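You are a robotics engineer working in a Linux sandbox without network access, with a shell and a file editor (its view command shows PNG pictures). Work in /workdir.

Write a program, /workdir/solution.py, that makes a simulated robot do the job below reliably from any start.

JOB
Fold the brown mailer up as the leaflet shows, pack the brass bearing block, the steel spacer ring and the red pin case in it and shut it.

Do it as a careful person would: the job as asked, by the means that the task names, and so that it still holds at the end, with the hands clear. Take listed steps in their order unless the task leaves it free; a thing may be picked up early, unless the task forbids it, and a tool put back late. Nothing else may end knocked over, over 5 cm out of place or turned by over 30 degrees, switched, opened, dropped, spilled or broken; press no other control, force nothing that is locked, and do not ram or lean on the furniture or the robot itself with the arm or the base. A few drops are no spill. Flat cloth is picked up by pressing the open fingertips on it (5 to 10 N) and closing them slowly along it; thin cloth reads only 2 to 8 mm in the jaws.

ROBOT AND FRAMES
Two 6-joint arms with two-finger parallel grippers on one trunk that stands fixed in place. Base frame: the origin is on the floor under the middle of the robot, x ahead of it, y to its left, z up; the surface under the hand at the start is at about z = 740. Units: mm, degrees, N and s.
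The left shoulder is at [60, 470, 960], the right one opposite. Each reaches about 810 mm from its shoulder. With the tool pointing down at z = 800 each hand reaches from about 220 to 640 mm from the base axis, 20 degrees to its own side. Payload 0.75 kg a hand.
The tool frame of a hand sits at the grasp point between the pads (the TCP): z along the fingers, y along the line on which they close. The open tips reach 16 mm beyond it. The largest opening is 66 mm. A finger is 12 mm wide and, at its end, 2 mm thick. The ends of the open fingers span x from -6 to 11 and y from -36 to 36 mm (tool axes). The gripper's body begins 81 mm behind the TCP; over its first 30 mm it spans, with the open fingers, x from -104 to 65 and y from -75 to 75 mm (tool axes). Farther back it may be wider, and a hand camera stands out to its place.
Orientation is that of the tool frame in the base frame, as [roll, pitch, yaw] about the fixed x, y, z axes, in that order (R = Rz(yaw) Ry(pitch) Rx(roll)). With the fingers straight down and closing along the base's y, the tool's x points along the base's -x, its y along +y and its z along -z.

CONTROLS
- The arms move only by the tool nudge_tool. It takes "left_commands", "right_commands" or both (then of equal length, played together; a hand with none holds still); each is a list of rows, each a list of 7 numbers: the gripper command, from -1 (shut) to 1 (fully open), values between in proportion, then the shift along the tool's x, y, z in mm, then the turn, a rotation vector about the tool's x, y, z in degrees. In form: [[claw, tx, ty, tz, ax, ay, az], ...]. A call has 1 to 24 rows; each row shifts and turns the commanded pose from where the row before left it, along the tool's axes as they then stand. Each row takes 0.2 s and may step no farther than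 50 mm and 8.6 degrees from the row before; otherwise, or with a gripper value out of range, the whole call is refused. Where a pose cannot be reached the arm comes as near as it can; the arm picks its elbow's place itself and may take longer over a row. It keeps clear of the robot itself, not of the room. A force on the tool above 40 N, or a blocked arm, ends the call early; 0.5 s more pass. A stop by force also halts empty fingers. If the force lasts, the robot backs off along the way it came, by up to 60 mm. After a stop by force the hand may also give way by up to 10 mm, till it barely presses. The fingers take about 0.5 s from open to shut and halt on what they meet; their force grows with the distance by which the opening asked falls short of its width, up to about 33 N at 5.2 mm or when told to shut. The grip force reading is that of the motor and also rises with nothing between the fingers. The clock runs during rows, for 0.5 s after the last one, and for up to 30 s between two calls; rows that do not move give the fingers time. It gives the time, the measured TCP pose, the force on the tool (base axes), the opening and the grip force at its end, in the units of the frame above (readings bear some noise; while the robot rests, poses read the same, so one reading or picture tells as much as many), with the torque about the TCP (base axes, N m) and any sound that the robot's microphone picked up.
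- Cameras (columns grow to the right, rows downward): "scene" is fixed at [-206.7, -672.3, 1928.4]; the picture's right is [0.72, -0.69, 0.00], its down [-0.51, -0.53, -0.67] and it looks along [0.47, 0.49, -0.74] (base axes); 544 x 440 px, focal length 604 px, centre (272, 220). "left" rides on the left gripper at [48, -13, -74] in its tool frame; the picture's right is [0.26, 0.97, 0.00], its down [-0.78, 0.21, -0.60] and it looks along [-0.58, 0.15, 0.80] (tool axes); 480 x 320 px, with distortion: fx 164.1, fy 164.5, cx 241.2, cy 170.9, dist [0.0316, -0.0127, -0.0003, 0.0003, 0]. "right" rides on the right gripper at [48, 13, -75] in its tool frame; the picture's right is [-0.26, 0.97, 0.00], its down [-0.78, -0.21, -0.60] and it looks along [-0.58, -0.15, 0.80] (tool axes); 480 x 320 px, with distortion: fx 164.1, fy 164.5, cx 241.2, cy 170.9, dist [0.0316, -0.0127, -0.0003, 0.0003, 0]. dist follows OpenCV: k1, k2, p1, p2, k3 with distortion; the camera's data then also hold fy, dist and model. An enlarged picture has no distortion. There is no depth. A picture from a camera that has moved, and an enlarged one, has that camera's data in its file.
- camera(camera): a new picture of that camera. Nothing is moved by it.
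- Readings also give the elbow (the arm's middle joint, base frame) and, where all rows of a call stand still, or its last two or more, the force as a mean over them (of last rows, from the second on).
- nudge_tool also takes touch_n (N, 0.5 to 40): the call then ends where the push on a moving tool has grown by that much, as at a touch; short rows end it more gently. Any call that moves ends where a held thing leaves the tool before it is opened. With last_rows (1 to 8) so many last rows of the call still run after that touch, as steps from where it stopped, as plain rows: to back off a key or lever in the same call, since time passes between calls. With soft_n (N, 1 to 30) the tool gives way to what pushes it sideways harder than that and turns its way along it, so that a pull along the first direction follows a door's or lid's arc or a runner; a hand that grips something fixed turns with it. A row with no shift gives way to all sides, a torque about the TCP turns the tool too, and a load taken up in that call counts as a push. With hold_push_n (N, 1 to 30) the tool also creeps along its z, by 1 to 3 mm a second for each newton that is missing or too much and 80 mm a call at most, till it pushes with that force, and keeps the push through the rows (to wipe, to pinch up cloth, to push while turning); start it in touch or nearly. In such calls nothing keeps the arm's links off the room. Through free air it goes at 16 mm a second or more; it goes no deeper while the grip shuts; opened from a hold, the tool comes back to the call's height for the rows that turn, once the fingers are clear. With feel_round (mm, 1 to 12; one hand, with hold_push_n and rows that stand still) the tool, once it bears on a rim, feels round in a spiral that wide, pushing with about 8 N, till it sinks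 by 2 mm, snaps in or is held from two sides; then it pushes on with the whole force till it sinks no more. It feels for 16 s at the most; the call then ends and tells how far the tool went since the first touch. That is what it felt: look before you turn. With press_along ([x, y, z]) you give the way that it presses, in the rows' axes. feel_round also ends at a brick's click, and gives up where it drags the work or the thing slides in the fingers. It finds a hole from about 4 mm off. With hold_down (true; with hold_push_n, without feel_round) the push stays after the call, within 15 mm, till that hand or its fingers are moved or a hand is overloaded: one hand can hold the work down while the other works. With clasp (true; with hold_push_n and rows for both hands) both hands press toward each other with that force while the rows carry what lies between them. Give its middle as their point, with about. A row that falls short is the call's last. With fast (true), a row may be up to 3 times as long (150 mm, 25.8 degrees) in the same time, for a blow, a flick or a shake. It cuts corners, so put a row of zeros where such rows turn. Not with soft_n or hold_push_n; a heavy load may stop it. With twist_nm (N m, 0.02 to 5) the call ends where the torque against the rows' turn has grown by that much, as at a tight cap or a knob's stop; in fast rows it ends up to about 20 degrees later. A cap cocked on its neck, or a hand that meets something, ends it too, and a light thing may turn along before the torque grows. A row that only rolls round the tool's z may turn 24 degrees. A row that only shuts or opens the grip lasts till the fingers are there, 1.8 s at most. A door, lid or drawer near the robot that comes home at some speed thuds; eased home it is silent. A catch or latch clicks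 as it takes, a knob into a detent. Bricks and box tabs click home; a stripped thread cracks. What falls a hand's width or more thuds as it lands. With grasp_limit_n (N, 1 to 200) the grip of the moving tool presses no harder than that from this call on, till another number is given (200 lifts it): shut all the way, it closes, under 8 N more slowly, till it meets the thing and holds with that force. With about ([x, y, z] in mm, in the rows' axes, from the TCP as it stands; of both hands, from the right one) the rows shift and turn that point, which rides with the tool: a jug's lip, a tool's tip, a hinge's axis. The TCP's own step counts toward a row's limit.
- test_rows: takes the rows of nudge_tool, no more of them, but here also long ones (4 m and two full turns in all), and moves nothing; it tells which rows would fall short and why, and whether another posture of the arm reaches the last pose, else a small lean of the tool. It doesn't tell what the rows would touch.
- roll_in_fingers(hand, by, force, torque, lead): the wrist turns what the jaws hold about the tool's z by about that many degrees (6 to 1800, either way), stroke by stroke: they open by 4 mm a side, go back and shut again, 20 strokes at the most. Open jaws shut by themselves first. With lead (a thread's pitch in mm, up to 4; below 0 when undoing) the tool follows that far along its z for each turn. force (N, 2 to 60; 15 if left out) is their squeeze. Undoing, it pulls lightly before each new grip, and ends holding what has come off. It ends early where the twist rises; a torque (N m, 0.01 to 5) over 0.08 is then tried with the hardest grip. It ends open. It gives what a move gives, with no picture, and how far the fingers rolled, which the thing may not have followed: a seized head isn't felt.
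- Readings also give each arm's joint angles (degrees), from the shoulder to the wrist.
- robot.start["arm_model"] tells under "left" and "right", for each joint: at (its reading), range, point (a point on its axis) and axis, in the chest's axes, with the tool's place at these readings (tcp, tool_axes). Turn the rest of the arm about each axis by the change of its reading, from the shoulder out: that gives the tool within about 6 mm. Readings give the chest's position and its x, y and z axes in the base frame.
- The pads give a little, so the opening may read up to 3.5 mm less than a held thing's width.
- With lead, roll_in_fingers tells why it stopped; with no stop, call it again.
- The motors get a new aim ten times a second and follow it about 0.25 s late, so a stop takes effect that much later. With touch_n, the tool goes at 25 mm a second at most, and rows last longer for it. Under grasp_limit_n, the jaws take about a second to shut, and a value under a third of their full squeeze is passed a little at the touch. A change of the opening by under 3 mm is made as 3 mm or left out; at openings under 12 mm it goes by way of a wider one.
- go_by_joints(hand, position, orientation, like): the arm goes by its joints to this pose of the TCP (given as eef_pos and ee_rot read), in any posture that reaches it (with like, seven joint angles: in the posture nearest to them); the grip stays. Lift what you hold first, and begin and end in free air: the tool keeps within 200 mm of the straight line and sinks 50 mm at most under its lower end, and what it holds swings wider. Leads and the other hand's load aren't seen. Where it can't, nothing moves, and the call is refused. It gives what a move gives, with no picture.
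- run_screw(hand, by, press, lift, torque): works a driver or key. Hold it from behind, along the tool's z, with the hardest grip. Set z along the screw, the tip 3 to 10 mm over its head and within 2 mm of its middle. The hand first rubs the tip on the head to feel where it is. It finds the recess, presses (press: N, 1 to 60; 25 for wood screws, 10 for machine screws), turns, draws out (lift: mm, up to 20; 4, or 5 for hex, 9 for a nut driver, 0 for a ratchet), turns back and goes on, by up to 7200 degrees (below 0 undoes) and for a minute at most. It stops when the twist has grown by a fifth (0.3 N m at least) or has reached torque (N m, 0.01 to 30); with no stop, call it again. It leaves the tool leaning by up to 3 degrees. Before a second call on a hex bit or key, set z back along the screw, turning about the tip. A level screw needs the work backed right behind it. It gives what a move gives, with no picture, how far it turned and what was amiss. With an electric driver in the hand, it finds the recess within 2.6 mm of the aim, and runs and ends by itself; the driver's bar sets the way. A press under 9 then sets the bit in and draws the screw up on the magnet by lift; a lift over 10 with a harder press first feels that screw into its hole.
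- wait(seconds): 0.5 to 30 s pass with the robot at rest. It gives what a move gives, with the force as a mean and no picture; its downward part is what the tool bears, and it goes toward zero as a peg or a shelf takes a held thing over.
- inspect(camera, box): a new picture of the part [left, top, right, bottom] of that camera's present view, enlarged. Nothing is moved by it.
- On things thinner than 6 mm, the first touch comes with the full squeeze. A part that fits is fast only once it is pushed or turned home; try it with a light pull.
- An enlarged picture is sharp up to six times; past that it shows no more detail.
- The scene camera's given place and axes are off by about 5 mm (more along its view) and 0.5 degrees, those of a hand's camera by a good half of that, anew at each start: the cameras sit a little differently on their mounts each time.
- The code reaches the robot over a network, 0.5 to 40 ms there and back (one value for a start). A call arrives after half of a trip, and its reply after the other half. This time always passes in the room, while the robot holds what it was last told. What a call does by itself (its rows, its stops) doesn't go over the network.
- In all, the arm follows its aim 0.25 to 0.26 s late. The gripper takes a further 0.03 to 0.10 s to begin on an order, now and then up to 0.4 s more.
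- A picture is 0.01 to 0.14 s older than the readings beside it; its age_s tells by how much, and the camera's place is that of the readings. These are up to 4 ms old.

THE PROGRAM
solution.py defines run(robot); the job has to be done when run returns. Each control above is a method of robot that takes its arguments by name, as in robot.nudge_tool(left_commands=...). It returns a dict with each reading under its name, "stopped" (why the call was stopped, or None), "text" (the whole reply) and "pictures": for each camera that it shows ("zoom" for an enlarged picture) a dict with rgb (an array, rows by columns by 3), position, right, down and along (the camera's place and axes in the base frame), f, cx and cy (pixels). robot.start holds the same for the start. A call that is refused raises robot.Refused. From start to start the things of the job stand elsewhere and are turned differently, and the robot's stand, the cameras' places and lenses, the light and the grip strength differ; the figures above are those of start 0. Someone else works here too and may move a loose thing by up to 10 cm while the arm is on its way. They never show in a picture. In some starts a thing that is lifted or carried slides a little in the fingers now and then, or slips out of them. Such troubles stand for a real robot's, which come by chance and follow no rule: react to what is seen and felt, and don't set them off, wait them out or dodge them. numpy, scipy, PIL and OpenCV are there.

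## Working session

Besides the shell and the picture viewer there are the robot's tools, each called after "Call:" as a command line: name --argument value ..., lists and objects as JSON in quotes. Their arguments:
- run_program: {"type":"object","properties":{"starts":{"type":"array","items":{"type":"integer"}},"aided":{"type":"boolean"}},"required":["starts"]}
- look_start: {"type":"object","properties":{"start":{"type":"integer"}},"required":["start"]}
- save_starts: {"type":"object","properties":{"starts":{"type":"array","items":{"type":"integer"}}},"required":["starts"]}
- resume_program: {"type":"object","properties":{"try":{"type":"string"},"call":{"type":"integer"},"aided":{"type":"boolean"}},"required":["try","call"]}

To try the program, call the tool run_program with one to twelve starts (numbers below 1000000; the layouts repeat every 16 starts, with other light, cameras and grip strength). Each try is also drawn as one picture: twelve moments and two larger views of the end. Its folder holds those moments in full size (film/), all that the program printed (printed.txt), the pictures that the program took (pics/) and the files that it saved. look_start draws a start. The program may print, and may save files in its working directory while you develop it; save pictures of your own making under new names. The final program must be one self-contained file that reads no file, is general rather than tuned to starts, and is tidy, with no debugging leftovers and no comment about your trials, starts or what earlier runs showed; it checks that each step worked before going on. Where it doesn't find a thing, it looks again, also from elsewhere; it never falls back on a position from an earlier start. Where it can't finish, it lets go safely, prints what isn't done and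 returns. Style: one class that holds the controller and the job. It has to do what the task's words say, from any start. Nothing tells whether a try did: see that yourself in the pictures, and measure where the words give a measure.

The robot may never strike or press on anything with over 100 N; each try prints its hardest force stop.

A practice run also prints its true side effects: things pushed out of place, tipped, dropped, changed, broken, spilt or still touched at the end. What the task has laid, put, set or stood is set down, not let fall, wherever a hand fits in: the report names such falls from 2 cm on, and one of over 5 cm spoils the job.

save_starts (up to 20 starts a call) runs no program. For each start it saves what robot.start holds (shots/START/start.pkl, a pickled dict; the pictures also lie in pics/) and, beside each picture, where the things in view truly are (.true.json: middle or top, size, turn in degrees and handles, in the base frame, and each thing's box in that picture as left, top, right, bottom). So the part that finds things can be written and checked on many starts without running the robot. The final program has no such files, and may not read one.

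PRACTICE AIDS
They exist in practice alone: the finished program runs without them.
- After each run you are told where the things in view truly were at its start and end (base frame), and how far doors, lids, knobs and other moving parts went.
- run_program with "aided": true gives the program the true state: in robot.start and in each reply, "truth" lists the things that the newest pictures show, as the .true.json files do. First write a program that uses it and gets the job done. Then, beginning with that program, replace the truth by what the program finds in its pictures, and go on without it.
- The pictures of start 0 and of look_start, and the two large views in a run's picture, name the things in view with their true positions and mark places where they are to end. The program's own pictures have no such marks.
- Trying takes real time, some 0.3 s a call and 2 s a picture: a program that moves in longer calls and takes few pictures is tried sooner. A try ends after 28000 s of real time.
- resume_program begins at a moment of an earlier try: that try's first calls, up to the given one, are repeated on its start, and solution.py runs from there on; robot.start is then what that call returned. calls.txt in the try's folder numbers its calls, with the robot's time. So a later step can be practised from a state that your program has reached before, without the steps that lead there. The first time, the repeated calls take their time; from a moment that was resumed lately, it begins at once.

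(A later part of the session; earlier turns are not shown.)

Call:
run_program --starts '[212,213,214,215,216,217,218,219,220,221,222,223]'

```text
start 212: the program ran to its end; ended at 939 s after 581 calls; force stops 0; side effects: none; picture: runs/071_start212/film.png
truly, at the start (base frame, mm): brown mailer middle [270.0, 2.0, 741.0], turned -77.0 degrees; brass bearing block middle [349.0, -355.0, 748.0], turned 102.0 degrees; brown mailer inside top [274.0, 3.0, 743.0], turned -77.0 degrees; steel spacer ring middle [420.0, 278.0, 748.0], turned -100.0 degrees; red pin case middle [428.0, 399.0, 749.0], turned 162.0 degrees; brown mailer right back ear middle [400.0, -106.0, 741.0], turned to 0.0 degrees (shut 90.0, open 0.0); brown mailer right outer wall middle [303.0, -139.0, 741.0], turned to -0.0 degrees (shut 90.0, open 0.0); brown mailer back wall middle [370.0, 26.0, 741.0], turned to -0.0 degrees (shut 90.0, open 0.0); brown mailer right wall top middle [313.0, -178.0, 741.0], turned to 0.0 degrees (shut 90.0, open 0.0); brown mailer left back ear middle [337.0, 157.0, 741.0], turned to 0.0 degrees (shut 90.0, open 0.0); brown mailer left lid wing middle [441.0, 170.0, 741.0], turned to 0.0 degrees (shut 90.0, open 0.0); brown mailer right inner wall middle [322.0, -216.0, 741.0], turned to 0.0 degrees (shut 90.0, open 0.0); brown mailer right lid wing middle [498.0, -72.0, 741.0], turned to 0.0 degrees (shut 90.0, open 0.0); brown mailer right front ear middle [202.0, -153.0, 741.0], turned to -0.0 degrees (shut 90.0, open 0.0); brown mailer left wall top middle [227.0, 182.0, 741.0], turned to 0.0 degrees (shut 90.0, open 0.0); brown mailer lid middle [469.0, 49.0, 741.0], turned to -0.0 degrees (shut 90.0, open 0.0)
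truly, at the end (base frame, mm): brown mailer left wall top middle [438.0, 115.0, 815.0], turned to 86.3 degrees (shut 90.0, open 0.0); brown mailer right wall top middle [438.0, -95.0, 815.0], turned to 85.0 degrees (shut 90.0, open 0.0); brown mailer left outer wall middle [438.0, 118.0, 778.0], turned to 89.6 degrees (shut 90.0, open 0.0); brown mailer right outer wall middle [438.0, -99.0, 778.0], turned to 89.6 degrees (shut 90.0, open 0.0); brown mailer left lid wing middle [438.0, 107.0, 785.0], turned to 89.2 degrees (shut 90.0, open 0.0); brown mailer left inner wall middle [438.0, 111.0, 779.0], turned to 93.1 degrees (shut 90.0, open 0.0); brown mailer right lid wing middle [438.0, -87.0, 785.0], turned to 89.2 degrees (shut 90.0, open 0.0); brown mailer right inner wall middle [438.0, -91.0, 779.0], turned to 94.4 degrees (shut 90.0, open 0.0); brown mailer lid middle [438.0, 10.0, 812.0], turned to 91.0 degrees (shut 90.0, open 0.0); brown mailer back wall middle [504.0, 10.0, 778.0], turned to 91.0 degrees (shut 90.0, open 0.0); brown mailer tuck flap middle [374.0, 10.0, 777.0], turned to 88.7 degrees (shut 90.0, open 0.0); brown mailer front wall middle [371.0, 10.0, 778.0], turned to 89.3 degrees (shut 90.0, open 0.0); leaflet middle [749.0, -31.0, 873.0], turned -91.0 degrees
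truly, parts that move: brown mailer right back ear turns from 90 (shut) to 0 (open) degrees: 0 at the start, -1 to 132.4 on the way, 89.6 at the end; brown mailer right outer wall turns from 90 (shut) to 0 (open) degrees: -0 at the start, -0 to 90.4 on the way, 89.6 at the end; brown mailer back wall turns from 90 (shut) to 0 (open) degrees: -0 at the start, -0 to 140.2 on the way, 91 at the end; brown mailer right wall top turns from 90 (shut) to 0 (open) degrees: 0 at the start, 0 to 95.1 on the way, 85 at the end; brown mailer left back ear turns from 90 (shut) to 0 (open) degrees: 0 at the start, -8.6 to 130.6 on the way, 89.6 at the end; brown mailer left lid wing turns from 90 (shut) to 0 (open) degrees: 0 at the start, 0 to 114.9 on the way, 89.2 at the end; brown mailer right inner wall turns from 90 (shut) to 0 (open) degrees: 0 at the start, 0 to 116.5 on the way, 94.4 at the end; brown mailer right lid wing turns from 90 (shut) to 0 (open) degrees: 0 at the start, 0 to 113.7 on the way, 89.2 at the end
The mailer is folded, packed and shut.

start 213: the program ran to its end; ended at 927 s after 573 calls; force stops 0; side effects: none; picture: runs/071_start213/film.png
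truly, at the start (base frame, mm): brown mailer middle [300.0, 20.0, 741.0], turned -103.0 degrees; brass bearing block middle [579.0, -313.0, 748.0], turned -106.0 degrees; brown mailer inside top [304.0, 19.0, 743.0], turned -103.0 degrees; steel spacer ring middle [508.0, 331.0, 748.0], turned 115.0 degrees; red pin case middle [579.0, 226.0, 749.0], turned 107.0 degrees; brown mailer left inner wall middle [349.0, 238.0, 741.0], turned to 0.0 degrees (shut 90.0, open 0.0); brown mailer left wall top middle [341.0, 200.0, 741.0], turned to 0.0 degrees (shut 90.0, open 0.0); brown mailer left outer wall middle [332.0, 161.0, 741.0], turned to 0.0 degrees (shut 90.0, open 0.0); brown mailer left back ear middle [429.0, 129.0, 741.0], turned to 0.0 degrees (shut 90.0, open 0.0); brown mailer left front ear middle [231.0, 174.0, 741.0], turned to -0.0 degrees (shut 90.0, open 0.0); brown mailer right outer wall middle [268.0, -122.0, 741.0], turned to -0.0 degrees (shut 90.0, open 0.0); brown mailer right wall top middle [259.0, -160.0, 741.0], turned to 0.0 degrees (shut 90.0, open 0.0); brown mailer right front ear middle [171.0, -89.0, 741.0], turned to -0.0 degrees (shut 90.0, open 0.0); brown mailer right back ear middle [369.0, -134.0, 741.0], turned to 0.0 degrees (shut 90.0, open 0.0); brown mailer right inner wall middle [250.0, -199.0, 741.0], turned to 0.0 degrees (shut 90.0, open 0.0); brown mailer left lid wing middle [527.0, 96.0, 741.0], turned to 0.0 degrees (shut 90.0, open 0.0)
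truly, at the end (base frame, mm): brown mailer right wall top middle [442.0, -109.0, 815.0], turned to 87.6 degrees (shut 90.0, open 0.0); brown mailer left wall top middle [468.0, 100.0, 814.0], turned to 90.9 degrees (shut 90.0, open 0.0); brown mailer right outer wall middle [442.0, -112.0, 778.0], turned to 89.6 degrees (shut 90.0, open 0.0); brown mailer right lid wing middle [443.0, -101.0, 785.0], turned to 89.2 degrees (shut 90.0, open 0.0); brown mailer right inner wall middle [442.0, -105.0, 779.0], turned to 91.9 degrees (shut 90.0, open 0.0); brown mailer left outer wall middle [469.0, 103.0, 778.0], turned to 89.6 degrees (shut 90.0, open 0.0); brown mailer left lid wing middle [468.0, 92.0, 785.0], turned to 89.2 degrees (shut 90.0, open 0.0); brown mailer left inner wall middle [468.0, 96.0, 778.0], turned to 88.6 degrees (shut 90.0, open 0.0); brown mailer lid middle [455.0, -5.0, 812.0], turned to 91.0 degrees (shut 90.0, open 0.0); brown mailer back wall middle [520.0, -13.0, 778.0], turned to 91.0 degrees (shut 90.0, open 0.0); brown mailer front wall middle [389.0, 4.0, 778.0], turned to 89.3 degrees (shut 90.0, open 0.0); brown mailer tuck flap middle [392.0, 3.0, 777.0], turned to 88.7 degrees (shut 90.0, open 0.0); leaflet middle [754.0, -4.0, 873.0], turned -90.0 degrees
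truly, parts that move: brown mailer left inner wall turns from 90 (shut) to 0 (open) degrees: 0 at the start, 0 to 114.2 on the way, 88.6 at the end; brown mailer left wall top turns from 90 (shut) to 0 (open) degrees: 0 at the start, 0 to 98.1 on the way, 90.9 at the end; brown mailer left outer wall turns from 90 (shut) to 0 (open) degrees: 0 at the start, 0 to 90.4 on the way, 89.6 at the end; brown mailer left back ear turns from 90 (shut) to 0 (open) degrees: 0 at the start, -8.9 to 133.5 on the way, 89.6 at the end; brown mailer left front ear turns from 90 (shut) to 0 (open) degrees: -0 at the start, -16.4 to 140.1 on the way, 89.6 at the end; brown mailer right outer wall turns from 90 (shut) to 0 (open) degrees: -0 at the start, -0 to 90.4 on the way, 89.6 at the end; brown mailer right wall top turns from 90 (shut) to 0 (open) degrees: 0 at the start, 0 to 95.4 on the way, 87.6 at the end; brown mailer right front ear turns from 90 (shut) to 0 (open) degrees: -0 at the start, -16.4 to 143.2 on the way, 89.6 at the end
The mailer is folded, packed and shut.

start 214: the program ran to its end; ended at 923 s after 584 calls; force stops 0; side effects: none; picture: runs/071_start214/film.png
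truly, at the start (base frame, mm): brown mailer middle [290.0, 65.0, 741.0], turned -74.0 degrees; brass bearing block middle [598.0, -228.0, 748.0], turned -108.0 degrees; brown mailer inside top [294.0, 66.0, 743.0], turned -74.0 degrees; steel spacer ring middle [516.0, 303.0, 748.0], turned 52.0 degrees; red pin case middle [330.0, 385.0, 749.0], turned -169.0 degrees; brown mailer right outer wall middle [331.0, -75.0, 741.0], turned to -0.0 degrees (shut 90.0, open 0.0); brown mailer right back ear middle [426.0, -37.0, 741.0], turned to 0.0 degrees (shut 90.0, open 0.0); brown mailer right wall top middle [342.0, -113.0, 741.0], turned to 0.0 degrees (shut 90.0, open 0.0); brown mailer back wall middle [389.0, 94.0, 741.0], turned to -0.0 degrees (shut 90.0, open 0.0); brown mailer right inner wall middle [353.0, -151.0, 741.0], turned to 0.0 degrees (shut 90.0, open 0.0); brown mailer left back ear middle [350.0, 223.0, 741.0], turned to 0.0 degrees (shut 90.0, open 0.0); brown mailer right front ear middle [231.0, -94.0, 741.0], turned to -0.0 degrees (shut 90.0, open 0.0); brown mailer left outer wall middle [250.0, 204.0, 741.0], turned to 0.0 degrees (shut 90.0, open 0.0); brown mailer front wall middle [192.0, 36.0, 741.0], turned to 0.0 degrees (shut 90.0, open 0.0); brown mailer right lid wing middle [522.0, 3.0, 741.0], turned to 0.0 degrees (shut 90.0, open 0.0); brown mailer left lid wing middle [452.0, 242.0, 741.0], turned to 0.0 degrees (shut 90.0, open 0.0)
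truly, at the end (base frame, mm): brown mailer left wall top middle [439.0, 102.0, 815.0], turned to 85.5 degrees (shut 90.0, open 0.0); brown mailer right wall top middle [444.0, -108.0, 815.0], turned to 88.5 degrees (shut 90.0, open 0.0); brown mailer left outer wall middle [438.0, 106.0, 778.0], turned to 89.6 degrees (shut 90.0, open 0.0); brown mailer left lid wing middle [439.0, 94.0, 785.0], turned to 89.2 degrees (shut 90.0, open 0.0); brown mailer left inner wall middle [439.0, 98.0, 779.0], turned to 94.0 degrees (shut 90.0, open 0.0); brown mailer right outer wall middle [444.0, -111.0, 778.0], turned to 89.6 degrees (shut 90.0, open 0.0); brown mailer right lid wing middle [444.0, -100.0, 785.0], turned to 89.2 degrees (shut 90.0, open 0.0); brown mailer right inner wall middle [444.0, -104.0, 779.0], turned to 90.9 degrees (shut 90.0, open 0.0); brown mailer lid middle [441.0, -3.0, 812.0], turned to 91.0 degrees (shut 90.0, open 0.0); brown mailer back wall middle [507.0, -1.0, 778.0], turned to 91.0 degrees (shut 90.0, open 0.0); brown mailer tuck flap middle [377.0, -5.0, 777.0], turned to 88.7 degrees (shut 90.0, open 0.0); brown mailer front wall middle [374.0, -5.0, 778.0], turned to 89.3 degrees (shut 90.0, open 0.0); leaflet middle [752.0, 49.0, 873.0], turned -91.0 degrees
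truly, parts that move: brown mailer right outer wall turns from 90 (shut) to 0 (open) degrees: -0 at the start, -0 to 90.4 on the way, 89.6 at the end; brown mailer right back ear turns from 90 (shut) to 0 (open) degrees: 0 at the start, -1 to 130.4 on the way, 89.6 at the end; brown mailer right wall top turns from 90 (shut) to 0 (open) degrees: 0 at the start, 0 to 93 on the way, 88.5 at the end; brown mailer back wall turns from 90 (shut) to 0 (open) degrees: -0 at the start, -0 to 140.2 on the way, 91 at the end; brown mailer right inner wall turns from 90 (shut) to 0 (open) degrees: 0 at the start, 0 to 110.5 on the way, 90.9 at the end; brown mailer left back ear turns from 90 (shut) to 0 (open) degrees: 0 at the start, -8.8 to 134.1 on the way, 89.6 at the end; brown mailer right front ear turns from 90 (shut) to 0 (open) degrees: -0 at the start, -17 to 138.7 on the way, 89.6 at the end; brown mailer left outer wall turns from 90 (shut) to 0 (open) degrees: 0 at the start, 0 to 90.4 on the way, 89.6 at the end
The mailer is folded, packed and shut.

start 215: the program ran to its end; ended at 898 s after 561 calls; force stops 0; side effects: none; picture: runs/071_start215/film.png
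truly, at the start (base frame, mm): brown mailer middle [273.0, -67.0, 741.0], turned -94.0 degrees; brass bearing block middle [398.0, -409.0, 748.0], turned -21.0 degrees; brown mailer inside top [277.0, -67.0, 743.0], turned -94.0 degrees; steel spacer ring middle [375.0, 348.0, 748.0], turned 83.0 degrees; red pin case middle [524.0, 370.0, 749.0], turned -155.0 degrees; brown mailer left inner wall middle [287.0, 157.0, 741.0], turned to 0.0 degrees (shut 90.0, open 0.0); brown mailer back wall middle [376.0, -73.0, 741.0], turned to -0.0 degrees (shut 90.0, open 0.0); brown mailer left wall top middle [285.0, 118.0, 741.0], turned to 0.0 degrees (shut 90.0, open 0.0); brown mailer left back ear middle [383.0, 61.0, 741.0], turned to 0.0 degrees (shut 90.0, open 0.0); brown mailer left outer wall middle [282.0, 78.0, 741.0], turned to 0.0 degrees (shut 90.0, open 0.0); brown mailer right back ear middle [365.0, -208.0, 741.0], turned to 0.0 degrees (shut 90.0, open 0.0); brown mailer lid middle [477.0, -80.0, 741.0], turned to -0.0 degrees (shut 90.0, open 0.0); brown mailer right outer wall middle [263.0, -211.0, 741.0], turned to -0.0 degrees (shut 90.0, open 0.0); brown mailer right lid wing middle [469.0, -204.0, 741.0], turned to 0.0 degrees (shut 90.0, open 0.0); brown mailer left lid wing middle [485.0, 44.0, 741.0], turned to 0.0 degrees (shut 90.0, open 0.0); brown mailer front wall middle [170.0, -60.0, 741.0], turned to 0.0 degrees (shut 90.0, open 0.0)
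truly, at the end (base frame, mm): brown mailer left wall top middle [448.0, 110.0, 815.0], turned to 89.6 degrees (shut 90.0, open 0.0); brown mailer right wall top middle [458.0, -100.0, 815.0], turned to 89.2 degrees (shut 90.0, open 0.0); brown mailer left outer wall middle [448.0, 114.0, 778.0], turned to 89.6 degrees (shut 90.0, open 0.0); brown mailer left lid wing middle [449.0, 103.0, 785.0], turned to 89.2 degrees (shut 90.0, open 0.0); brown mailer left inner wall middle [448.0, 107.0, 779.0], turned to 89.9 degrees (shut 90.0, open 0.0); brown mailer right outer wall middle [458.0, -103.0, 778.0], turned to 89.6 degrees (shut 90.0, open 0.0); brown mailer right lid wing middle [458.0, -92.0, 785.0], turned to 89.2 degrees (shut 90.0, open 0.0); brown mailer right inner wall middle [458.0, -96.0, 779.0], turned to 90.2 degrees (shut 90.0, open 0.0); brown mailer lid middle [453.0, 5.0, 812.0], turned to 91.0 degrees (shut 90.0, open 0.0); brown mailer back wall middle [519.0, 8.0, 778.0], turned to 91.0 degrees (shut 90.0, open 0.0); brown mailer tuck flap middle [389.0, 2.0, 777.0], turned to 88.7 degrees (shut 90.0, open 0.0); brown mailer front wall middle [386.0, 2.0, 778.0], turned to 89.3 degrees (shut 90.0, open 0.0); leaflet middle [750.0, -41.0, 873.0], turned -89.0 degrees
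truly, parts that move: brown mailer left inner wall turns from 90 (shut) to 0 (open) degrees: 0 at the start, 0 to 112.4 on the way, 89.9 at the end; brown mailer back wall turns from 90 (shut) to 0 (open) degrees: -0 at the start, -0 to 140.3 on the way, 91 at the end; brown mailer left wall top turns from 90 (shut) to 0 (open) degrees: 0 at the start, 0 to 98.2 on the way, 89.6 at the end; brown mailer left back ear turns from 90 (shut) to 0 (open) degrees: 0 at the start, -8.9 to 137.8 on the way, 89.6 at the end; brown mailer left outer wall turns from 90 (shut) to 0 (open) degrees: 0 at the start, 0 to 90.4 on the way, 89.6 at the end; brown mailer right back ear turns from 90 (shut) to 0 (open) degrees: 0 at the start, -1 to 133.4 on the way, 89.6 at the end; brown mailer lid turns from 90 (shut) to 0 (open) degrees: -0 at the start, -2.2 to 91 on the way, 91 at the end; brown mailer right outer wall turns from 90 (shut) to 0 (open) degrees: -0 at the start, -0 to 90.4 on the way, 89.6 at the end
The mailer is folded, packed and shut.

start 216: the program ran to its end; ended at 1026 s after 662 calls; force stops 0; side effects: none; picture: runs/071_start216/film.png
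truly, at the start (base frame, mm): brown mailer middle [288.0, 120.0, 741.0], turned -124.0 degrees; brass bearing block middle [440.0, -244.0, 748.0], turned -80.0 degrees; brown mailer inside top [292.0, 117.0, 743.0], turned -124.0 degrees; steel spacer ring middle [519.0, 308.0, 748.0], turned -100.0 degrees; red pin case middle [529.0, 464.0, 749.0], turned -14.0 degrees; brown mailer right back ear middle [296.0, -49.0, 741.0], turned to 0.0 degrees (shut 90.0, open 0.0); brown mailer back wall middle [374.0, 62.0, 741.0], turned to -0.0 degrees (shut 90.0, open 0.0); brown mailer right lid wing middle [388.0, -99.0, 741.0], turned to 0.0 degrees (shut 90.0, open 0.0); brown mailer lid middle [457.0, 5.0, 741.0], turned to -0.0 degrees (shut 90.0, open 0.0); brown mailer right outer wall middle [207.0, 0.0, 741.0], turned to -0.0 degrees (shut 90.0, open 0.0); brown mailer right wall top middle [184.0, -33.0, 741.0], turned to 0.0 degrees (shut 90.0, open 0.0); brown mailer right inner wall middle [162.0, -66.0, 741.0], turned to 0.0 degrees (shut 90.0, open 0.0); brown mailer tuck flap middle [538.0, -50.0, 741.0], turned to -0.0 degrees (shut 90.0, open 0.0); brown mailer left back ear middle [448.0, 174.0, 741.0], turned to 0.0 degrees (shut 90.0, open 0.0); brown mailer left wall top middle [392.0, 272.0, 741.0], turned to 0.0 degrees (shut 90.0, open 0.0); brown mailer left inner wall middle [414.0, 305.0, 741.0], turned to 0.0 degrees (shut 90.0, open 0.0)
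truly, at the end (base frame, mm): brown mailer middle [481.0, -20.0, 741.0], turned -104.0 degrees; brass bearing block middle [475.0, -68.0, 751.0], turned 166.0 degrees; steel spacer ring middle [463.0, -7.0, 751.0], turned -34.0 degrees; brown mailer right wall top middle [455.0, -122.0, 815.0], turned to 87.9 degrees (shut 90.0, open 0.0); brown mailer left wall top middle [506.0, 83.0, 815.0], turned to 85.7 degrees (shut 90.0, open 0.0); brown mailer left lid wing middle [498.0, 77.0, 817.0], turned to 88.7 degrees (shut 90.0, open 0.0); brown mailer right lid wing middle [451.0, -113.0, 817.0], turned to 88.7 degrees (shut 90.0, open 0.0); brown mailer right outer wall middle [455.0, -125.0, 778.0], turned to 89.6 degrees (shut 90.0, open 0.0); brown mailer left outer wall middle [507.0, 86.0, 778.0], turned to 89.6 degrees (shut 90.0, open 0.0); brown mailer right inner wall middle [456.0, -118.0, 779.0], turned to 91.6 degrees (shut 90.0, open 0.0); brown mailer left inner wall middle [505.0, 79.0, 779.0], turned to 93.7 degrees (shut 90.0, open 0.0); brown mailer tuck flap middle [402.0, 0.0, 852.0], turned to 54.7 degrees (shut 90.0, open 0.0); brown mailer lid middle [487.0, -21.0, 842.0], turned to 64.4 degrees (shut 90.0, open 0.0); brown mailer front wall middle [417.0, -4.0, 778.0], turned to 91.0 degrees (shut 90.0, open 0.0); brown mailer back wall middle [545.0, -35.0, 778.0], turned to 91.0 degrees (shut 90.0, open 0.0); leaflet middle [747.0, 67.0, 873.0], turned -92.0 degrees
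truly, parts that move: brown mailer right back ear turns from 90 (shut) to 0 (open) degrees: 0 at the start, -1.1 to 132.7 on the way, 89.6 at the end; brown mailer back wall turns from 90 (shut) to 0 (open) degrees: -0 at the start, -0 to 139.6 on the way, 91 at the end; brown mailer right lid wing turns from 90 (shut) to 0 (open) degrees: 0 at the start, -0.8 to 109.8 on the way, 88.7 at the end; brown mailer lid turns from 90 (shut) to 0 (open) degrees: -0 at the start, -2.5 to 87.4 on the way, 64.4 at the end; brown mailer right outer wall turns from 90 (shut) to 0 (open) degrees: -0 at the start, -0 to 90.4 on the way, 89.6 at the end; brown mailer right wall top turns from 90 (shut) to 0 (open) degrees: 0 at the start, 0 to 98.3 on the way, 87.9 at the end; brown mailer right inner wall turns from 90 (shut) to 0 (open) degrees: 0 at the start, -0.1 to 114.5 on the way, 91.6 at the end; brown mailer tuck flap turns from 90 (shut) to 0 (open) degrees: -0 at the start, -0.3 to 105.1 on the way, 54.7 at the end
Could not pack the red pin case: a move was stopped: stopped in row 16 (left hand): the held thing left the tool; the commanded pose is now the measured one
Could not shut the lid: the lid panel stands at 66 degrees
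Could not shut the lid: the lid does not go home
Could not shut the lid: the lid does not go home
Not done: shut the lid

start 217: the program ran to its end; ended at 966 s after 611 calls; force stops 0; side effects: none; picture: runs/071_start217/film.png
truly, at the start (base frame, mm): brown mailer middle [239.0, 14.0, 741.0], turned -99.0 degrees; brass bearing block middle [422.0, -299.0, 748.0], turned -86.0 degrees; brown mailer inside top [243.0, 14.0, 743.0], turned -99.0 degrees; steel spacer ring middle [438.0, 245.0, 748.0], turned 109.0 degrees; red pin case middle [574.0, 275.0, 749.0], turned 143.0 degrees; brown mailer left inner wall middle [273.0, 236.0, 741.0], turned to 0.0 degrees (shut 90.0, open 0.0); brown mailer left back ear middle [360.0, 132.0, 741.0], turned to 0.0 degrees (shut 90.0, open 0.0); brown mailer left lid wing middle [461.0, 107.0, 741.0], turned to 0.0 degrees (shut 90.0, open 0.0); brown mailer left wall top middle [267.0, 197.0, 741.0], turned to 0.0 degrees (shut 90.0, open 0.0); brown mailer back wall middle [341.0, -1.0, 741.0], turned to -0.0 degrees (shut 90.0, open 0.0); brown mailer right back ear middle [320.0, -135.0, 741.0], turned to 0.0 degrees (shut 90.0, open 0.0); brown mailer right outer wall middle [218.0, -129.0, 741.0], turned to -0.0 degrees (shut 90.0, open 0.0); brown mailer left outer wall middle [261.0, 157.0, 741.0], turned to 0.0 degrees (shut 90.0, open 0.0); brown mailer right wall top middle [212.0, -169.0, 741.0], turned to 0.0 degrees (shut 90.0, open 0.0); brown mailer front wall middle [138.0, 29.0, 741.0], turned to 0.0 degrees (shut 90.0, open 0.0); brown mailer lid middle [441.0, -16.0, 741.0], turned to -0.0 degrees (shut 90.0, open 0.0)
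truly, at the end (base frame, mm): brown mailer left wall top middle [457.0, 103.0, 815.0], turned to 82.2 degrees (shut 90.0, open 0.0); brown mailer right wall top middle [452.0, -107.0, 815.0], turned to 84.3 degrees (shut 90.0, open 0.0); brown mailer left outer wall middle [458.0, 106.0, 778.0], turned to 89.7 degrees (shut 90.0, open 0.0); brown mailer left lid wing middle [458.0, 95.0, 785.0], turned to 89.2 degrees (shut 90.0, open 0.0); brown mailer right outer wall middle [452.0, -111.0, 778.0], turned to 89.7 degrees (shut 90.0, open 0.0); brown mailer left inner wall middle [457.0, 99.0, 779.0], turned to 97.2 degrees (shut 90.0, open 0.0); brown mailer right lid wing middle [453.0, -100.0, 785.0], turned to 89.2 degrees (shut 90.0, open 0.0); brown mailer right inner wall middle [452.0, -104.0, 779.0], turned to 95.1 degrees (shut 90.0, open 0.0); brown mailer lid middle [455.0, -2.0, 812.0], turned to 91.0 degrees (shut 90.0, open 0.0); brown mailer front wall middle [388.0, 0.0, 778.0], turned to 89.3 degrees (shut 90.0, open 0.0); brown mailer tuck flap middle [391.0, 0.0, 777.0], turned to 88.7 degrees (shut 90.0, open 0.0); brown mailer back wall middle [520.0, -4.0, 778.0], turned to 91.0 degrees (shut 90.0, open 0.0); leaflet middle [754.0, 93.0, 873.0], turned -90.0 degrees
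truly, parts that move: brown mailer left inner wall turns from 90 (shut) to 0 (open) degrees: 0 at the start, -0.2 to 116.8 on the way, 97.2 at the end; brown mailer left back ear turns from 90 (shut) to 0 (open) degrees: 0 at the start, -9.7 to 137 on the way, 89.6 at the end; brown mailer left lid wing turns from 90 (shut) to 0 (open) degrees: 0 at the start, 0 to 116.9 on the way, 89.2 at the end; brown mailer left wall top turns from 90 (shut) to 0 (open) degrees: 0 at the start, -0.4 to 95.9 on the way, 82.2 at the end; brown mailer back wall turns from 90 (shut) to 0 (open) degrees: -0 at the start, -0 to 140.7 on the way, 91 at the end; brown mailer right back ear turns from 90 (shut) to 0 (open) degrees: 0 at the start, -1.1 to 132.1 on the way, 89.6 at the end; brown mailer right outer wall turns from 90 (shut) to 0 (open) degrees: -0 at the start, -0.1 to 90.4 on the way, 89.7 at the end; brown mailer left outer wall turns from 90 (shut) to 0 (open) degrees: 0 at the start, 0 to 90.4 on the way, 89.7 at the end
Could not set the red pin case aside: a move was stopped: stopped in row 6 (left hand): the held thing left the tool; the commanded pose is now the measured one
The mailer is folded, packed and shut.

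start 218: the program ran to its end; ended at 999 s after 638 calls; force stops 0; side effects: none; picture: runs/071_start218/film.png
truly, at the start (base frame, mm): brown mailer middle [310.0, 34.0, 741.0], turned -126.0 degrees; brass bearing block middle [580.0, -323.0, 748.0], turned 9.0 degrees; brown mailer inside top [313.0, 32.0, 743.0], turned -126.0 degrees; steel spacer ring middle [387.0, 333.0, 748.0], turned 88.0 degrees; red pin case middle [594.0, 329.0, 749.0], turned -83.0 degrees; brown mailer left front ear middle [306.0, 203.0, 741.0], turned to -0.0 degrees (shut 90.0, open 0.0); brown mailer left wall top middle [417.0, 184.0, 741.0], turned to 0.0 degrees (shut 90.0, open 0.0); brown mailer left outer wall middle [394.0, 152.0, 741.0], turned to 0.0 degrees (shut 90.0, open 0.0); brown mailer left inner wall middle [440.0, 216.0, 741.0], turned to 0.0 degrees (shut 90.0, open 0.0); brown mailer right outer wall middle [225.0, -84.0, 741.0], turned to -0.0 degrees (shut 90.0, open 0.0); brown mailer right back ear middle [314.0, -135.0, 741.0], turned to 0.0 degrees (shut 90.0, open 0.0); brown mailer left back ear middle [471.0, 84.0, 741.0], turned to 0.0 degrees (shut 90.0, open 0.0); brown mailer right wall top middle [202.0, -116.0, 741.0], turned to 0.0 degrees (shut 90.0, open 0.0); brown mailer front wall middle [226.0, 94.0, 741.0], turned to 0.0 degrees (shut 90.0, open 0.0); brown mailer back wall middle [393.0, -26.0, 741.0], turned to -0.0 degrees (shut 90.0, open 0.0); brown mailer right inner wall middle [179.0, -148.0, 741.0], turned to 0.0 degrees (shut 90.0, open 0.0)
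truly, at the end (base frame, mm): brown mailer left wall top middle [460.0, 116.0, 815.0], turned to 87.4 degrees (shut 90.0, open 0.0); brown mailer right wall top middle [457.0, -94.0, 815.0], turned to 81.2 degrees (shut 90.0, open 0.0); brown mailer left outer wall middle [460.0, 119.0, 778.0], turned to 89.6 degrees (shut 90.0, open 0.0); brown mailer right outer wall middle [457.0, -98.0, 778.0], turned to 89.7 degrees (shut 90.0, open 0.0); brown mailer left lid wing middle [461.0, 108.0, 785.0], turned to 89.2 degrees (shut 90.0, open 0.0); brown mailer left inner wall middle [460.0, 112.0, 779.0], turned to 92.1 degrees (shut 90.0, open 0.0); brown mailer right lid wing middle [458.0, -86.0, 785.0], turned to 89.2 degrees (shut 90.0, open 0.0); brown mailer right inner wall middle [457.0, -90.0, 780.0], turned to 98.2 degrees (shut 90.0, open 0.0); brown mailer lid middle [459.0, 11.0, 812.0], turned to 91.0 degrees (shut 90.0, open 0.0); brown mailer front wall middle [392.0, 12.0, 778.0], turned to 89.3 degrees (shut 90.0, open 0.0); brown mailer tuck flap middle [395.0, 12.0, 777.0], turned to 88.7 degrees (shut 90.0, open 0.0); brown mailer back wall middle [525.0, 10.0, 778.0], turned to 91.0 degrees (shut 90.0, open 0.0); leaflet middle [799.0, -37.0, 873.0], turned -91.0 degrees
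truly, parts that move: brown mailer left front ear turns from 90 (shut) to 0 (open) degrees: -0 at the start, -18.5 to 136.5 on the way, 89.6 at the end; brown mailer left wall top turns from 90 (shut) to 0 (open) degrees: 0 at the start, 0 to 97.9 on the way, 87.4 at the end; brown mailer left outer wall turns from 90 (shut) to 0 (open) degrees: 0 at the start, 0 to 90.4 on the way, 89.6 at the end; brown mailer left inner wall turns from 90 (shut) to 0 (open) degrees: 0 at the start, 0 to 111.6 on the way, 92.1 at the end; brown mailer right outer wall turns from 90 (shut) to 0 (open) degrees: -0 at the start, -0 to 90.4 on the way, 89.7 at the end; brown mailer right back ear turns from 90 (shut) to 0 (open) degrees: 0 at the start, -1.2 to 136.6 on the way, 89.6 at the end; brown mailer left back ear turns from 90 (shut) to 0 (open) degrees: 0 at the start, -5.8 to 130.9 on the way, 89.6 at the end; brown mailer right wall top turns from 90 (shut) to 0 (open) degrees: 0 at the start, -0.1 to 98.2 on the way, 81.2 at the end
Could not raise the front wall: the front panel stands at 2 degrees
The mailer is folded, packed and shut.

start 219: the program ran to its end; ended at 1005 s after 629 calls; force stops 0; side effects: none; picture: runs/071_start219/film.png
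truly, at the start (base frame, mm): brown mailer middle [305.0, 45.0, 741.0], turned -92.0 degrees; brass bearing block middle [540.0, -294.0, 748.0], turned -170.0 degrees; brown mailer inside top [309.0, 45.0, 743.0], turned -92.0 degrees; steel spacer ring middle [427.0, 271.0, 748.0], turned 80.0 degrees; red pin case middle [559.0, 289.0, 749.0], turned 139.0 degrees; brown mailer right wall top middle [299.0, -139.0, 741.0], turned to 0.0 degrees (shut 90.0, open 0.0); brown mailer right outer wall middle [300.0, -99.0, 741.0], turned to -0.0 degrees (shut 90.0, open 0.0); brown mailer right inner wall middle [298.0, -179.0, 741.0], turned to 0.0 degrees (shut 90.0, open 0.0); brown mailer right back ear middle [402.0, -93.0, 741.0], turned to 0.0 degrees (shut 90.0, open 0.0); brown mailer right front ear middle [199.0, -86.0, 741.0], turned to -0.0 degrees (shut 90.0, open 0.0); brown mailer left outer wall middle [310.0, 190.0, 741.0], turned to 0.0 degrees (shut 90.0, open 0.0); brown mailer left wall top middle [311.0, 230.0, 741.0], turned to 0.0 degrees (shut 90.0, open 0.0); brown mailer left back ear middle [411.0, 177.0, 741.0], turned to 0.0 degrees (shut 90.0, open 0.0); brown mailer left inner wall middle [313.0, 269.0, 741.0], turned to 0.0 degrees (shut 90.0, open 0.0); brown mailer right lid wing middle [506.0, -86.0, 741.0], turned to 0.0 degrees (shut 90.0, open 0.0); brown mailer back wall middle [408.0, 42.0, 741.0], turned to -0.0 degrees (shut 90.0, open 0.0)
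truly, at the end (base frame, mm): brown mailer middle [498.0, -58.0, 741.0], turned -130.0 degrees; brass bearing block middle [478.0, -102.0, 751.0], turned -39.0 degrees; steel spacer ring middle [490.0, -41.0, 751.0], turned 126.0 degrees; brown mailer right wall top middle [431.0, -138.0, 815.0], turned to 87.9 degrees (shut 90.0, open 0.0); brown mailer right lid wing middle [431.0, -129.0, 817.0], turned to 88.7 degrees (shut 90.0, open 0.0); brown mailer right outer wall middle [429.0, -141.0, 778.0], turned to 89.6 degrees (shut 90.0, open 0.0); brown mailer right inner wall middle [433.0, -135.0, 779.0], turned to 91.5 degrees (shut 90.0, open 0.0); brown mailer tuck flap middle [435.0, -4.0, 858.0], turned to 46.3 degrees (shut 90.0, open 0.0); brown mailer left lid wing middle [556.0, 21.0, 817.0], turned to 88.7 degrees (shut 90.0, open 0.0); brown mailer lid middle [503.0, -62.0, 842.0], turned to 63.8 degrees (shut 90.0, open 0.0); brown mailer left wall top middle [566.0, 23.0, 815.0], turned to 89.5 degrees (shut 90.0, open 0.0); brown mailer back wall middle [549.0, -100.0, 778.0], turned to 91.0 degrees (shut 90.0, open 0.0); brown mailer left outer wall middle [568.0, 26.0, 778.0], turned to 89.6 degrees (shut 90.0, open 0.0); brown mailer front wall middle [448.0, -15.0, 778.0], turned to 90.9 degrees (shut 90.0, open 0.0)
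truly, parts that move: brown mailer right wall top turns from 90 (shut) to 0 (open) degrees: 0 at the start, 0 to 99.3 on the way, 87.9 at the end; brown mailer right outer wall turns from 90 (shut) to 0 (open) degrees: -0 at the start, -0.1 to 90.4 on the way, 89.6 at the end; brown mailer right inner wall turns from 90 (shut) to 0 (open) degrees: 0 at the start, 0 to 111.2 on the way, 91.5 at the end; brown mailer right back ear turns from 90 (shut) to 0 (open) degrees: 0 at the start, -1.1 to 133 on the way, 89.6 at the end; brown mailer right front ear turns from 90 (shut) to 0 (open) degrees: -0 at the start, -8.6 to 141.2 on the way, 89.6 at the end; brown mailer left outer wall turns from 90 (shut) to 0 (open) degrees: 0 at the start, 0 to 90.4 on the way, 89.6 at the end; brown mailer left wall top turns from 90 (shut) to 0 (open) degrees: 0 at the start, 0 to 95.4 on the way, 89.5 at the end; brown mailer left back ear turns from 90 (shut) to 0 (open) degrees: 0 at the start, -8.4 to 132.6 on the way, 89.6 at the end
Could not shut the lid: the lid does not go home
Could not shut the lid: the lid does not go home
Could not shut the lid: the lid does not go home
Not done: shut the lid

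start 220: the program ran to its end; ended at 956 s after 597 calls; force stops 0; side effects: none; picture: runs/071_start220/film.png
truly, at the start (base frame, mm): brown mailer middle [288.0, 14.0, 741.0], turned -64.0 degrees; brass bearing block middle [637.0, -364.0, 748.0], turned 38.0 degrees; brown mailer inside top [292.0, 16.0, 743.0], turned -64.0 degrees; steel spacer ring middle [700.0, 220.0, 748.0], turned 75.0 degrees; red pin case middle [548.0, 296.0, 749.0], turned 180.0 degrees; brown mailer left lid wing middle [419.0, 216.0, 741.0], turned to 0.0 degrees (shut 90.0, open 0.0); brown mailer left back ear middle [321.0, 180.0, 741.0], turned to 0.0 degrees (shut 90.0, open 0.0); brown mailer lid middle [473.0, 103.0, 741.0], turned to -0.0 degrees (shut 90.0, open 0.0); brown mailer tuck flap middle [561.0, 145.0, 741.0], turned to -0.0 degrees (shut 90.0, open 0.0); brown mailer right outer wall middle [351.0, -116.0, 741.0], turned to -0.0 degrees (shut 90.0, open 0.0); brown mailer right front ear middle [255.0, -151.0, 741.0], turned to -0.0 degrees (shut 90.0, open 0.0); brown mailer front wall middle [196.0, -30.0, 741.0], turned to 0.0 degrees (shut 90.0, open 0.0); brown mailer back wall middle [381.0, 59.0, 741.0], turned to -0.0 degrees (shut 90.0, open 0.0); brown mailer right wall top middle [368.0, -152.0, 741.0], turned to 0.0 degrees (shut 90.0, open 0.0); brown mailer left wall top middle [208.0, 181.0, 741.0], turned to 0.0 degrees (shut 90.0, open 0.0); brown mailer right back ear middle [439.0, -63.0, 741.0], turned to 0.0 degrees (shut 90.0, open 0.0)
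truly, at the end (base frame, mm): brown mailer left wall top middle [461.0, 108.0, 814.0], turned to 93.2 degrees (shut 90.0, open 0.0); brown mailer right wall top middle [456.0, -102.0, 814.0], turned to 93.4 degrees (shut 90.0, open 0.0); brown mailer left outer wall middle [461.0, 111.0, 778.0], turned to 89.6 degrees (shut 90.0, open 0.0); brown mailer left lid wing middle [462.0, 100.0, 785.0], turned to 89.2 degrees (shut 90.0, open 0.0); brown mailer right outer wall middle [456.0, -106.0, 778.0], turned to 89.6 degrees (shut 90.0, open 0.0); brown mailer left inner wall middle [461.0, 104.0, 778.0], turned to 86.2 degrees (shut 90.0, open 0.0); brown mailer right lid wing middle [457.0, -94.0, 785.0], turned to 89.2 degrees (shut 90.0, open 0.0); brown mailer right inner wall middle [456.0, -98.0, 778.0], turned to 86.1 degrees (shut 90.0, open 0.0); brown mailer lid middle [459.0, 3.0, 812.0], turned to 91.0 degrees (shut 90.0, open 0.0); brown mailer front wall middle [392.0, 5.0, 778.0], turned to 89.3 degrees (shut 90.0, open 0.0); brown mailer tuck flap middle [395.0, 5.0, 777.0], turned to 88.7 degrees (shut 90.0, open 0.0); brown mailer back wall middle [524.0, 1.0, 778.0], turned to 91.0 degrees (shut 90.0, open 0.0); leaflet middle [800.0, -67.0, 873.0], turned -91.0 degrees
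truly, parts that move: brown mailer left lid wing turns from 90 (shut) to 0 (open) degrees: 0 at the start, 0 to 115.2 on the way, 89.2 at the end; brown mailer left back ear turns from 90 (shut) to 0 (open) degrees: 0 at the start, -8.4 to 135.3 on the way, 89.6 at the end; brown mailer lid turns from 90 (shut) to 0 (open) degrees: -0 at the start, -2.5 to 91 on the way, 91 at the end; brown mailer tuck flap turns from 90 (shut) to 0 (open) degrees: -0 at the start, -0 to 120.5 on the way, 88.7 at the end; brown mailer right outer wall turns from 90 (shut) to 0 (open) degrees: -0 at the start, -0 to 90.4 on the way, 89.6 at the end; brown mailer right front ear turns from 90 (shut) to 0 (open) degrees: -0 at the start, -21 to 138.5 on the way, 89.6 at the end; brown mailer front wall turns from 90 (shut) to 0 (open) degrees: 0 at the start, 0 to 144.2 on the way, 89.3 at the end; brown mailer back wall turns from 90 (shut) to 0 (open) degrees: -0 at the start, -0 to 140.1 on the way, 91 at the end
The mailer is folded, packed and shut.

start 221: the program ran to its end; ended at 913 s after 574 calls; force stops 0; side effects: none; picture: runs/071_start221/film.png
truly, at the start (base frame, mm): brown mailer middle [296.0, 87.0, 741.0], turned -106.0 degrees; brass bearing block middle [647.0, -284.0, 748.0], turned 22.0 degrees; brown mailer inside top [300.0, 86.0, 743.0], turned -106.0 degrees; steel spacer ring middle [267.0, 323.0, 748.0], turned -50.0 degrees; red pin case middle [517.0, 284.0, 749.0], turned 82.0 degrees; brown mailer left outer wall middle [335.0, 227.0, 741.0], turned to 0.0 degrees (shut 90.0, open 0.0); brown mailer left wall top middle [346.0, 266.0, 741.0], turned to 0.0 degrees (shut 90.0, open 0.0); brown mailer left back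 ear middle [431.0, 190.0, 741.0], turned to 0.0 degrees (shut 90.0, open 0.0); brown mailer left inner wall middle [357.0, 303.0, 741.0], turned to 0.0 degrees (shut 90.0, open 0.0); brown mailer right outer wall middle [257.0, -52.0, 741.0], turned to -0.0 degrees (shut 90.0, open 0.0); brown mailer left front ear middle [235.0, 245.0, 741.0], turned to -0.0 degrees (shut 90.0, open 0.0); brown mailer right wall top middle [247.0, -91.0, 741.0], turned to 0.0 degrees (shut 90.0, open 0.0); brown mailer right back ear middle [358.0, -70.0, 741.0], turned to 0.0 degrees (shut 90.0, open 0.0); brown mailer right inner wall middle [236.0, -128.0, 741.0], turned to 0.0 degrees (shut 90.0, open 0.0); brown mailer right front ear middle [162.0, -15.0, 741.0], turned to -0.0 degrees (shut 90.0, open 0.0); brown mailer back wall middle [396.0, 60.0, 741.0], turned to -0.0 degrees (shut 90.0, open 0.0)
truly, at the end (base frame, mm): brown mailer right wall top middle [439.0, -103.0, 815.0], turned to 87.8 degrees (shut 90.0, open 0.0); brown mailer left wall top middle [453.0, 106.0, 815.0], turned to 89.1 degrees (shut 90.0, open 0.0); brown mailer right outer wall middle [438.0, -107.0, 778.0], turned to 89.6 degrees (shut 90.0, open 0.0); brown mailer right lid wing middle [440.0, -96.0, 785.0], turned to 89.2 degrees (shut 90.0, open 0.0); brown mailer right inner wall middle [439.0, -100.0, 779.0], turned to 91.7 degrees (shut 90.0, open 0.0); brown mailer left outer wall middle [454.0, 110.0, 778.0], turned to 89.6 degrees (shut 90.0, open 0.0); brown mailer left lid wing middle [453.0, 99.0, 785.0], turned to 89.2 degrees (shut 90.0, open 0.0); brown mailer left inner wall middle [453.0, 103.0, 779.0], turned to 90.3 degrees (shut 90.0, open 0.0); brown mailer lid middle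 [446.0, 1.0, 812.0], turned to 91.0 degrees (shut 90.0, open 0.0); brown mailer back wall middle [512.0, -3.0, 778.0], turned to 91.0 degrees (shut 90.0, open 0.0); brown mailer front wall middle [379.0, 6.0, 778.0], turned to 89.3 degrees (shut 90.0, open 0.0); brown mailer tuck flap middle [382.0, 6.0, 777.0], turned to 88.7 degrees (shut 90.0, open 0.0); leaflet middle [750.0, 43.0, 873.0], turned -91.0 degrees
truly, parts that move: brown mailer left outer wall turns from 90 (shut) to 0 (open) degrees: 0 at the start, 0 to 90.4 on the way, 89.6 at the end; brown mailer left wall top turns from 90 (shut) to 0 (open) degrees: 0 at the start, -0.4 to 98 on the way, 89.1 at the end; brown mailer left back ear turns from 90 (shut) to 0 (open) degrees: 0 at the start, -8.6 to 132.6 on the way, 89.6 at the end; brown mailer left inner wall turns from 90 (shut) to 0 (open) degrees: 0 at the start, -0.3 to 103.6 on the way, 90.3 at the end; brown mailer right outer wall turns from 90 (shut) to 0 (open) degrees: -0 at the start, -0.1 to 90.4 on the way, 89.6 at the end; brown mailer left front ear turns from 90 (shut) to 0 (open) degrees: -0 at the start, -15.7 to 139.5 on the way, 89.6 at the end; brown mailer right wall top turns from 90 (shut) to 0 (open) degrees: 0 at the start, 0 to 96.1 on the way, 87.8 at the end; brown mailer right back ear turns from 90 (shut) to 0 (open) degrees: 0 at the start, -1.1 to 135.2 on the way, 89.6 at the end
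The mailer is folded, packed and shut.

start 222: the program ran to its end; ended at 921 s after 571 calls; force stops 0; side effects: none; picture: runs/071_start222/film.png
truly, at the start (base frame, mm): brown mailer middle [320.0, -9.0, 741.0], turned -92.0 degrees; brass bearing block middle [547.0, -320.0, 748.0], turned 101.0 degrees; brown mailer inside top [324.0, -9.0, 743.0], turned -92.0 degrees; steel spacer ring middle [512.0, 187.0, 748.0], turned -93.0 degrees; red pin case middle [531.0, 311.0, 749.0], turned 82.0 degrees; brown mailer right outer wall middle [316.0, -154.0, 741.0], turned to -0.0 degrees (shut 90.0, open 0.0); brown mailer right back ear middle [418.0, -147.0, 741.0], turned to 0.0 degrees (shut 90.0, open 0.0); brown mailer right wall top middle [315.0, -194.0, 741.0], turned to 0.0 degrees (shut 90.0, open 0.0); brown mailer back wall middle [423.0, -12.0, 741.0], turned to -0.0 degrees (shut 90.0, open 0.0); brown mailer right front ear middle [215.0, -141.0, 741.0], turned to -0.0 degrees (shut 90.0, open 0.0); brown mailer right inner wall middle [314.0, -233.0, 741.0], turned to 0.0 degrees (shut 90.0, open 0.0); brown mailer left inner wall middle [327.0, 215.0, 741.0], turned to 0.0 degrees (shut 90.0, open 0.0); brown mailer front wall middle [218.0, -6.0, 741.0], turned to 0.0 degrees (shut 90.0, open 0.0); brown mailer left wall top middle [326.0, 176.0, 741.0], turned to 0.0 degrees (shut 90.0, open 0.0); brown mailer left outer wall middle [325.0, 136.0, 741.0], turned to 0.0 degrees (shut 90.0, open 0.0); brown mailer left back ear middle [426.0, 123.0, 741.0], turned to 0.0 degrees (shut 90.0, open 0.0)
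truly, at the end (base frame, mm): brown mailer left wall top middle [445.0, 105.0, 815.0], turned to 84.2 degrees (shut 90.0, open 0.0); brown mailer right wall top middle [453.0, -105.0, 814.0], turned to 92.5 degrees (shut 90.0, open 0.0); brown mailer left outer wall middle [445.0, 108.0, 778.0], turned to 89.7 degrees (shut 90.0, open 0.0); brown mailer left lid wing middle [446.0, 97.0, 785.0], turned to 89.2 degrees (shut 90.0, open 0.0); brown mailer left inner wall middle [445.0, 101.0, 779.0], turned to 95.2 degrees (shut 90.0, open 0.0); brown mailer right outer wall middle [453.0, -109.0, 778.0], turned to 89.6 degrees (shut 90.0, open 0.0); brown mailer right lid wing middle [453.0, -98.0, 785.0], turned to 89.2 degrees (shut 90.0, open 0.0); brown mailer right inner wall middle [453.0, -102.0, 778.0], turned to 86.9 degrees (shut 90.0, open 0.0); brown mailer lid middle [449.0, 0.0, 812.0], turned to 91.0 degrees (shut 90.0, open 0.0); brown mailer back wall middle [515.0, 2.0, 778.0], turned to 91.0 degrees (shut 90.0, open 0.0); brown mailer tuck flap middle [385.0, -3.0, 777.0], turned to 88.7 degrees (shut 90.0, open 0.0); brown mailer front wall middle [382.0, -3.0, 778.0], turned to 89.3 degrees (shut 90.0, open 0.0); leaflet middle [795.0, -59.0, 873.0], turned -89.0 degrees
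truly, parts that move: brown mailer right outer wall turns from 90 (shut) to 0 (open) degrees: -0 at the start, -0 to 90.4 on the way, 89.6 at the end; brown mailer right back ear turns from 90 (shut) to 0 (open) degrees: 0 at the start, -1.1 to 132.6 on the way, 89.6 at the end; brown mailer right wall top turns from 90 (shut) to 0 (open) degrees: 0 at the start, -0.1 to 99.2 on the way, 92.5 at the end; brown mailer back wall turns from 90 (shut) to 0 (open) degrees: -0 at the start, -0 to 140 on the way, 91 at the end; brown mailer right front ear turns from 90 (shut) to 0 (open) degrees: -0 at the start, -9.8 to 133.6 on the way, 89.6 at the end; brown mailer right inner wall turns from 90 (shut) to 0 (open) degrees: 0 at the start, -0.1 to 109.3 on the way, 86.9 at the end; brown mailer left inner wall turns from 90 (shut) to 0 (open) degrees: 0 at the start, 0 to 111.6 on the way, 95.2 at the end; brown mailer front wall turns from 90 (shut) to 0 (open) degrees: 0 at the start, 0 to 139.8 on the way, 89.3 at the end
The mailer is folded, packed and shut.

start 223: the program ran to its end; ended at 908 s after 570 calls; force stops 0; side effects: none; picture: runs/071_start223/film.png
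truly, at the start (base frame, mm): brown mailer middle [274.0, 1.0, 741.0], turned -114.0 degrees; brass bearing block middle [569.0, -214.0, 748.0], turned -145.0 degrees; brown mailer inside top [278.0, -1.0, 743.0], turned -114.0 degrees; steel spacer ring middle [520.0, 371.0, 748.0], turned -120.0 degrees; red pin case middle [541.0, 213.0, 749.0], turned -148.0 degrees; brown mailer left inner wall middle [366.0, 205.0, 741.0], turned to 0.0 degrees (shut 90.0, open 0.0); brown mailer left wall top middle [350.0, 170.0, 741.0], turned to 0.0 degrees (shut 90.0, open 0.0); brown mailer back wall middle [369.0, -41.0, 741.0], turned to -0.0 degrees (shut 90.0, open 0.0); brown mailer left outer wall middle [334.0, 133.0, 741.0], turned to 0.0 degrees (shut 90.0, open 0.0); brown mailer right back ear middle [312.0, -164.0, 741.0], turned to 0.0 degrees (shut 90.0, open 0.0); brown mailer lid middle [461.0, -83.0, 741.0], turned to -0.0 degrees (shut 90.0, open 0.0); brown mailer left back ear middle [423.0, 82.0, 741.0], turned to 0.0 degrees (shut 90.0, open 0.0); brown mailer left front ear middle [237.0, 166.0, 741.0], turned to -0.0 degrees (shut 90.0, open 0.0); brown mailer right lid wing middle [411.0, -197.0, 741.0], turned to 0.0 degrees (shut 90.0, open 0.0); brown mailer right outer wall middle [215.0, -131.0, 741.0], turned to -0.0 degrees (shut 90.0, open 0.0); brown mailer right wall top middle [199.0, -168.0, 741.0], turned to 0.0 degrees (shut 90.0, open 0.0)
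truly, at the end (base frame, mm): brown mailer right wall top middle [443.0, -101.0, 814.0], turned to 92.2 degrees (shut 90.0, open 0.0); brown mailer left wall top middle [447.0, 109.0, 815.0], turned to 88.0 degrees (shut 90.0, open 0.0); brown mailer right outer wall middle [443.0, -104.0, 778.0], turned to 89.6 degrees (shut 90.0, open 0.0); brown mailer left outer wall middle [447.0, 113.0, 778.0], turned to 89.6 degrees (shut 90.0, open 0.0); brown mailer right lid wing middle [443.0, -93.0, 785.0], turned to 89.2 degrees (shut 90.0, open 0.0); brown mailer left lid wing middle [447.0, 102.0, 785.0], turned to 89.2 degrees (shut 90.0, open 0.0); brown mailer right inner wall middle [443.0, -97.0, 778.0], turned to 87.2 degrees (shut 90.0, open 0.0); brown mailer left inner wall middle [447.0, 106.0, 779.0], turned to 91.5 degrees (shut 90.0, open 0.0); brown mailer lid middle [445.0, 4.0, 812.0], turned to 91.0 degrees (shut 90.0, open 0.0); brown mailer back wall middle [511.0, 3.0, 778.0], turned to 91.0 degrees (shut 90.0, open 0.0); brown mailer tuck flap middle [381.0, 5.0, 777.0], turned to 88.7 degrees (shut 90.0, open 0.0); brown mailer front wall middle [378.0, 6.0, 778.0], turned to 89.3 degrees (shut 90.0, open 0.0); leaflet middle [748.0, 61.0, 873.0], turned -92.0 degrees
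truly, parts that move: brown mailer left inner wall turns from 90 (shut) to 0 (open) degrees: 0 at the start, 0 to 117.2 on the way, 91.5 at the end; brown mailer left wall top turns from 90 (shut) to 0 (open) degrees: 0 at the start, -0.1 to 98 on the way, 88 at the end; brown mailer back wall turns from 90 (shut) to 0 (open) degrees: -0 at the start, -0 to 140.2 on the way, 91 at the end; brown mailer left outer wall turns from 90 (shut) to 0 (open) degrees: 0 at the start, 0 to 90.4 on the way, 89.6 at the end; brown mailer right back ear turns from 90 (shut) to 0 (open) degrees: 0 at the start, -1.7 to 130.8 on the way, 89.6 at the end; brown mailer lid turns from 90 (shut) to 0 (open) degrees: -0 at the start, -1.4 to 91 on the way, 91 at the end; brown mailer left back ear turns from 90 (shut) to 0 (open) degrees: 0 at the start, -8.5 to 131.8 on the way, 89.6 at the end; brown mailer left front ear turns from 90 (shut) to 0 (open) degrees: -0 at the start, -17 to 144.1 on the way, 89.6 at the end
The mailer is folded, packed and shut.
```

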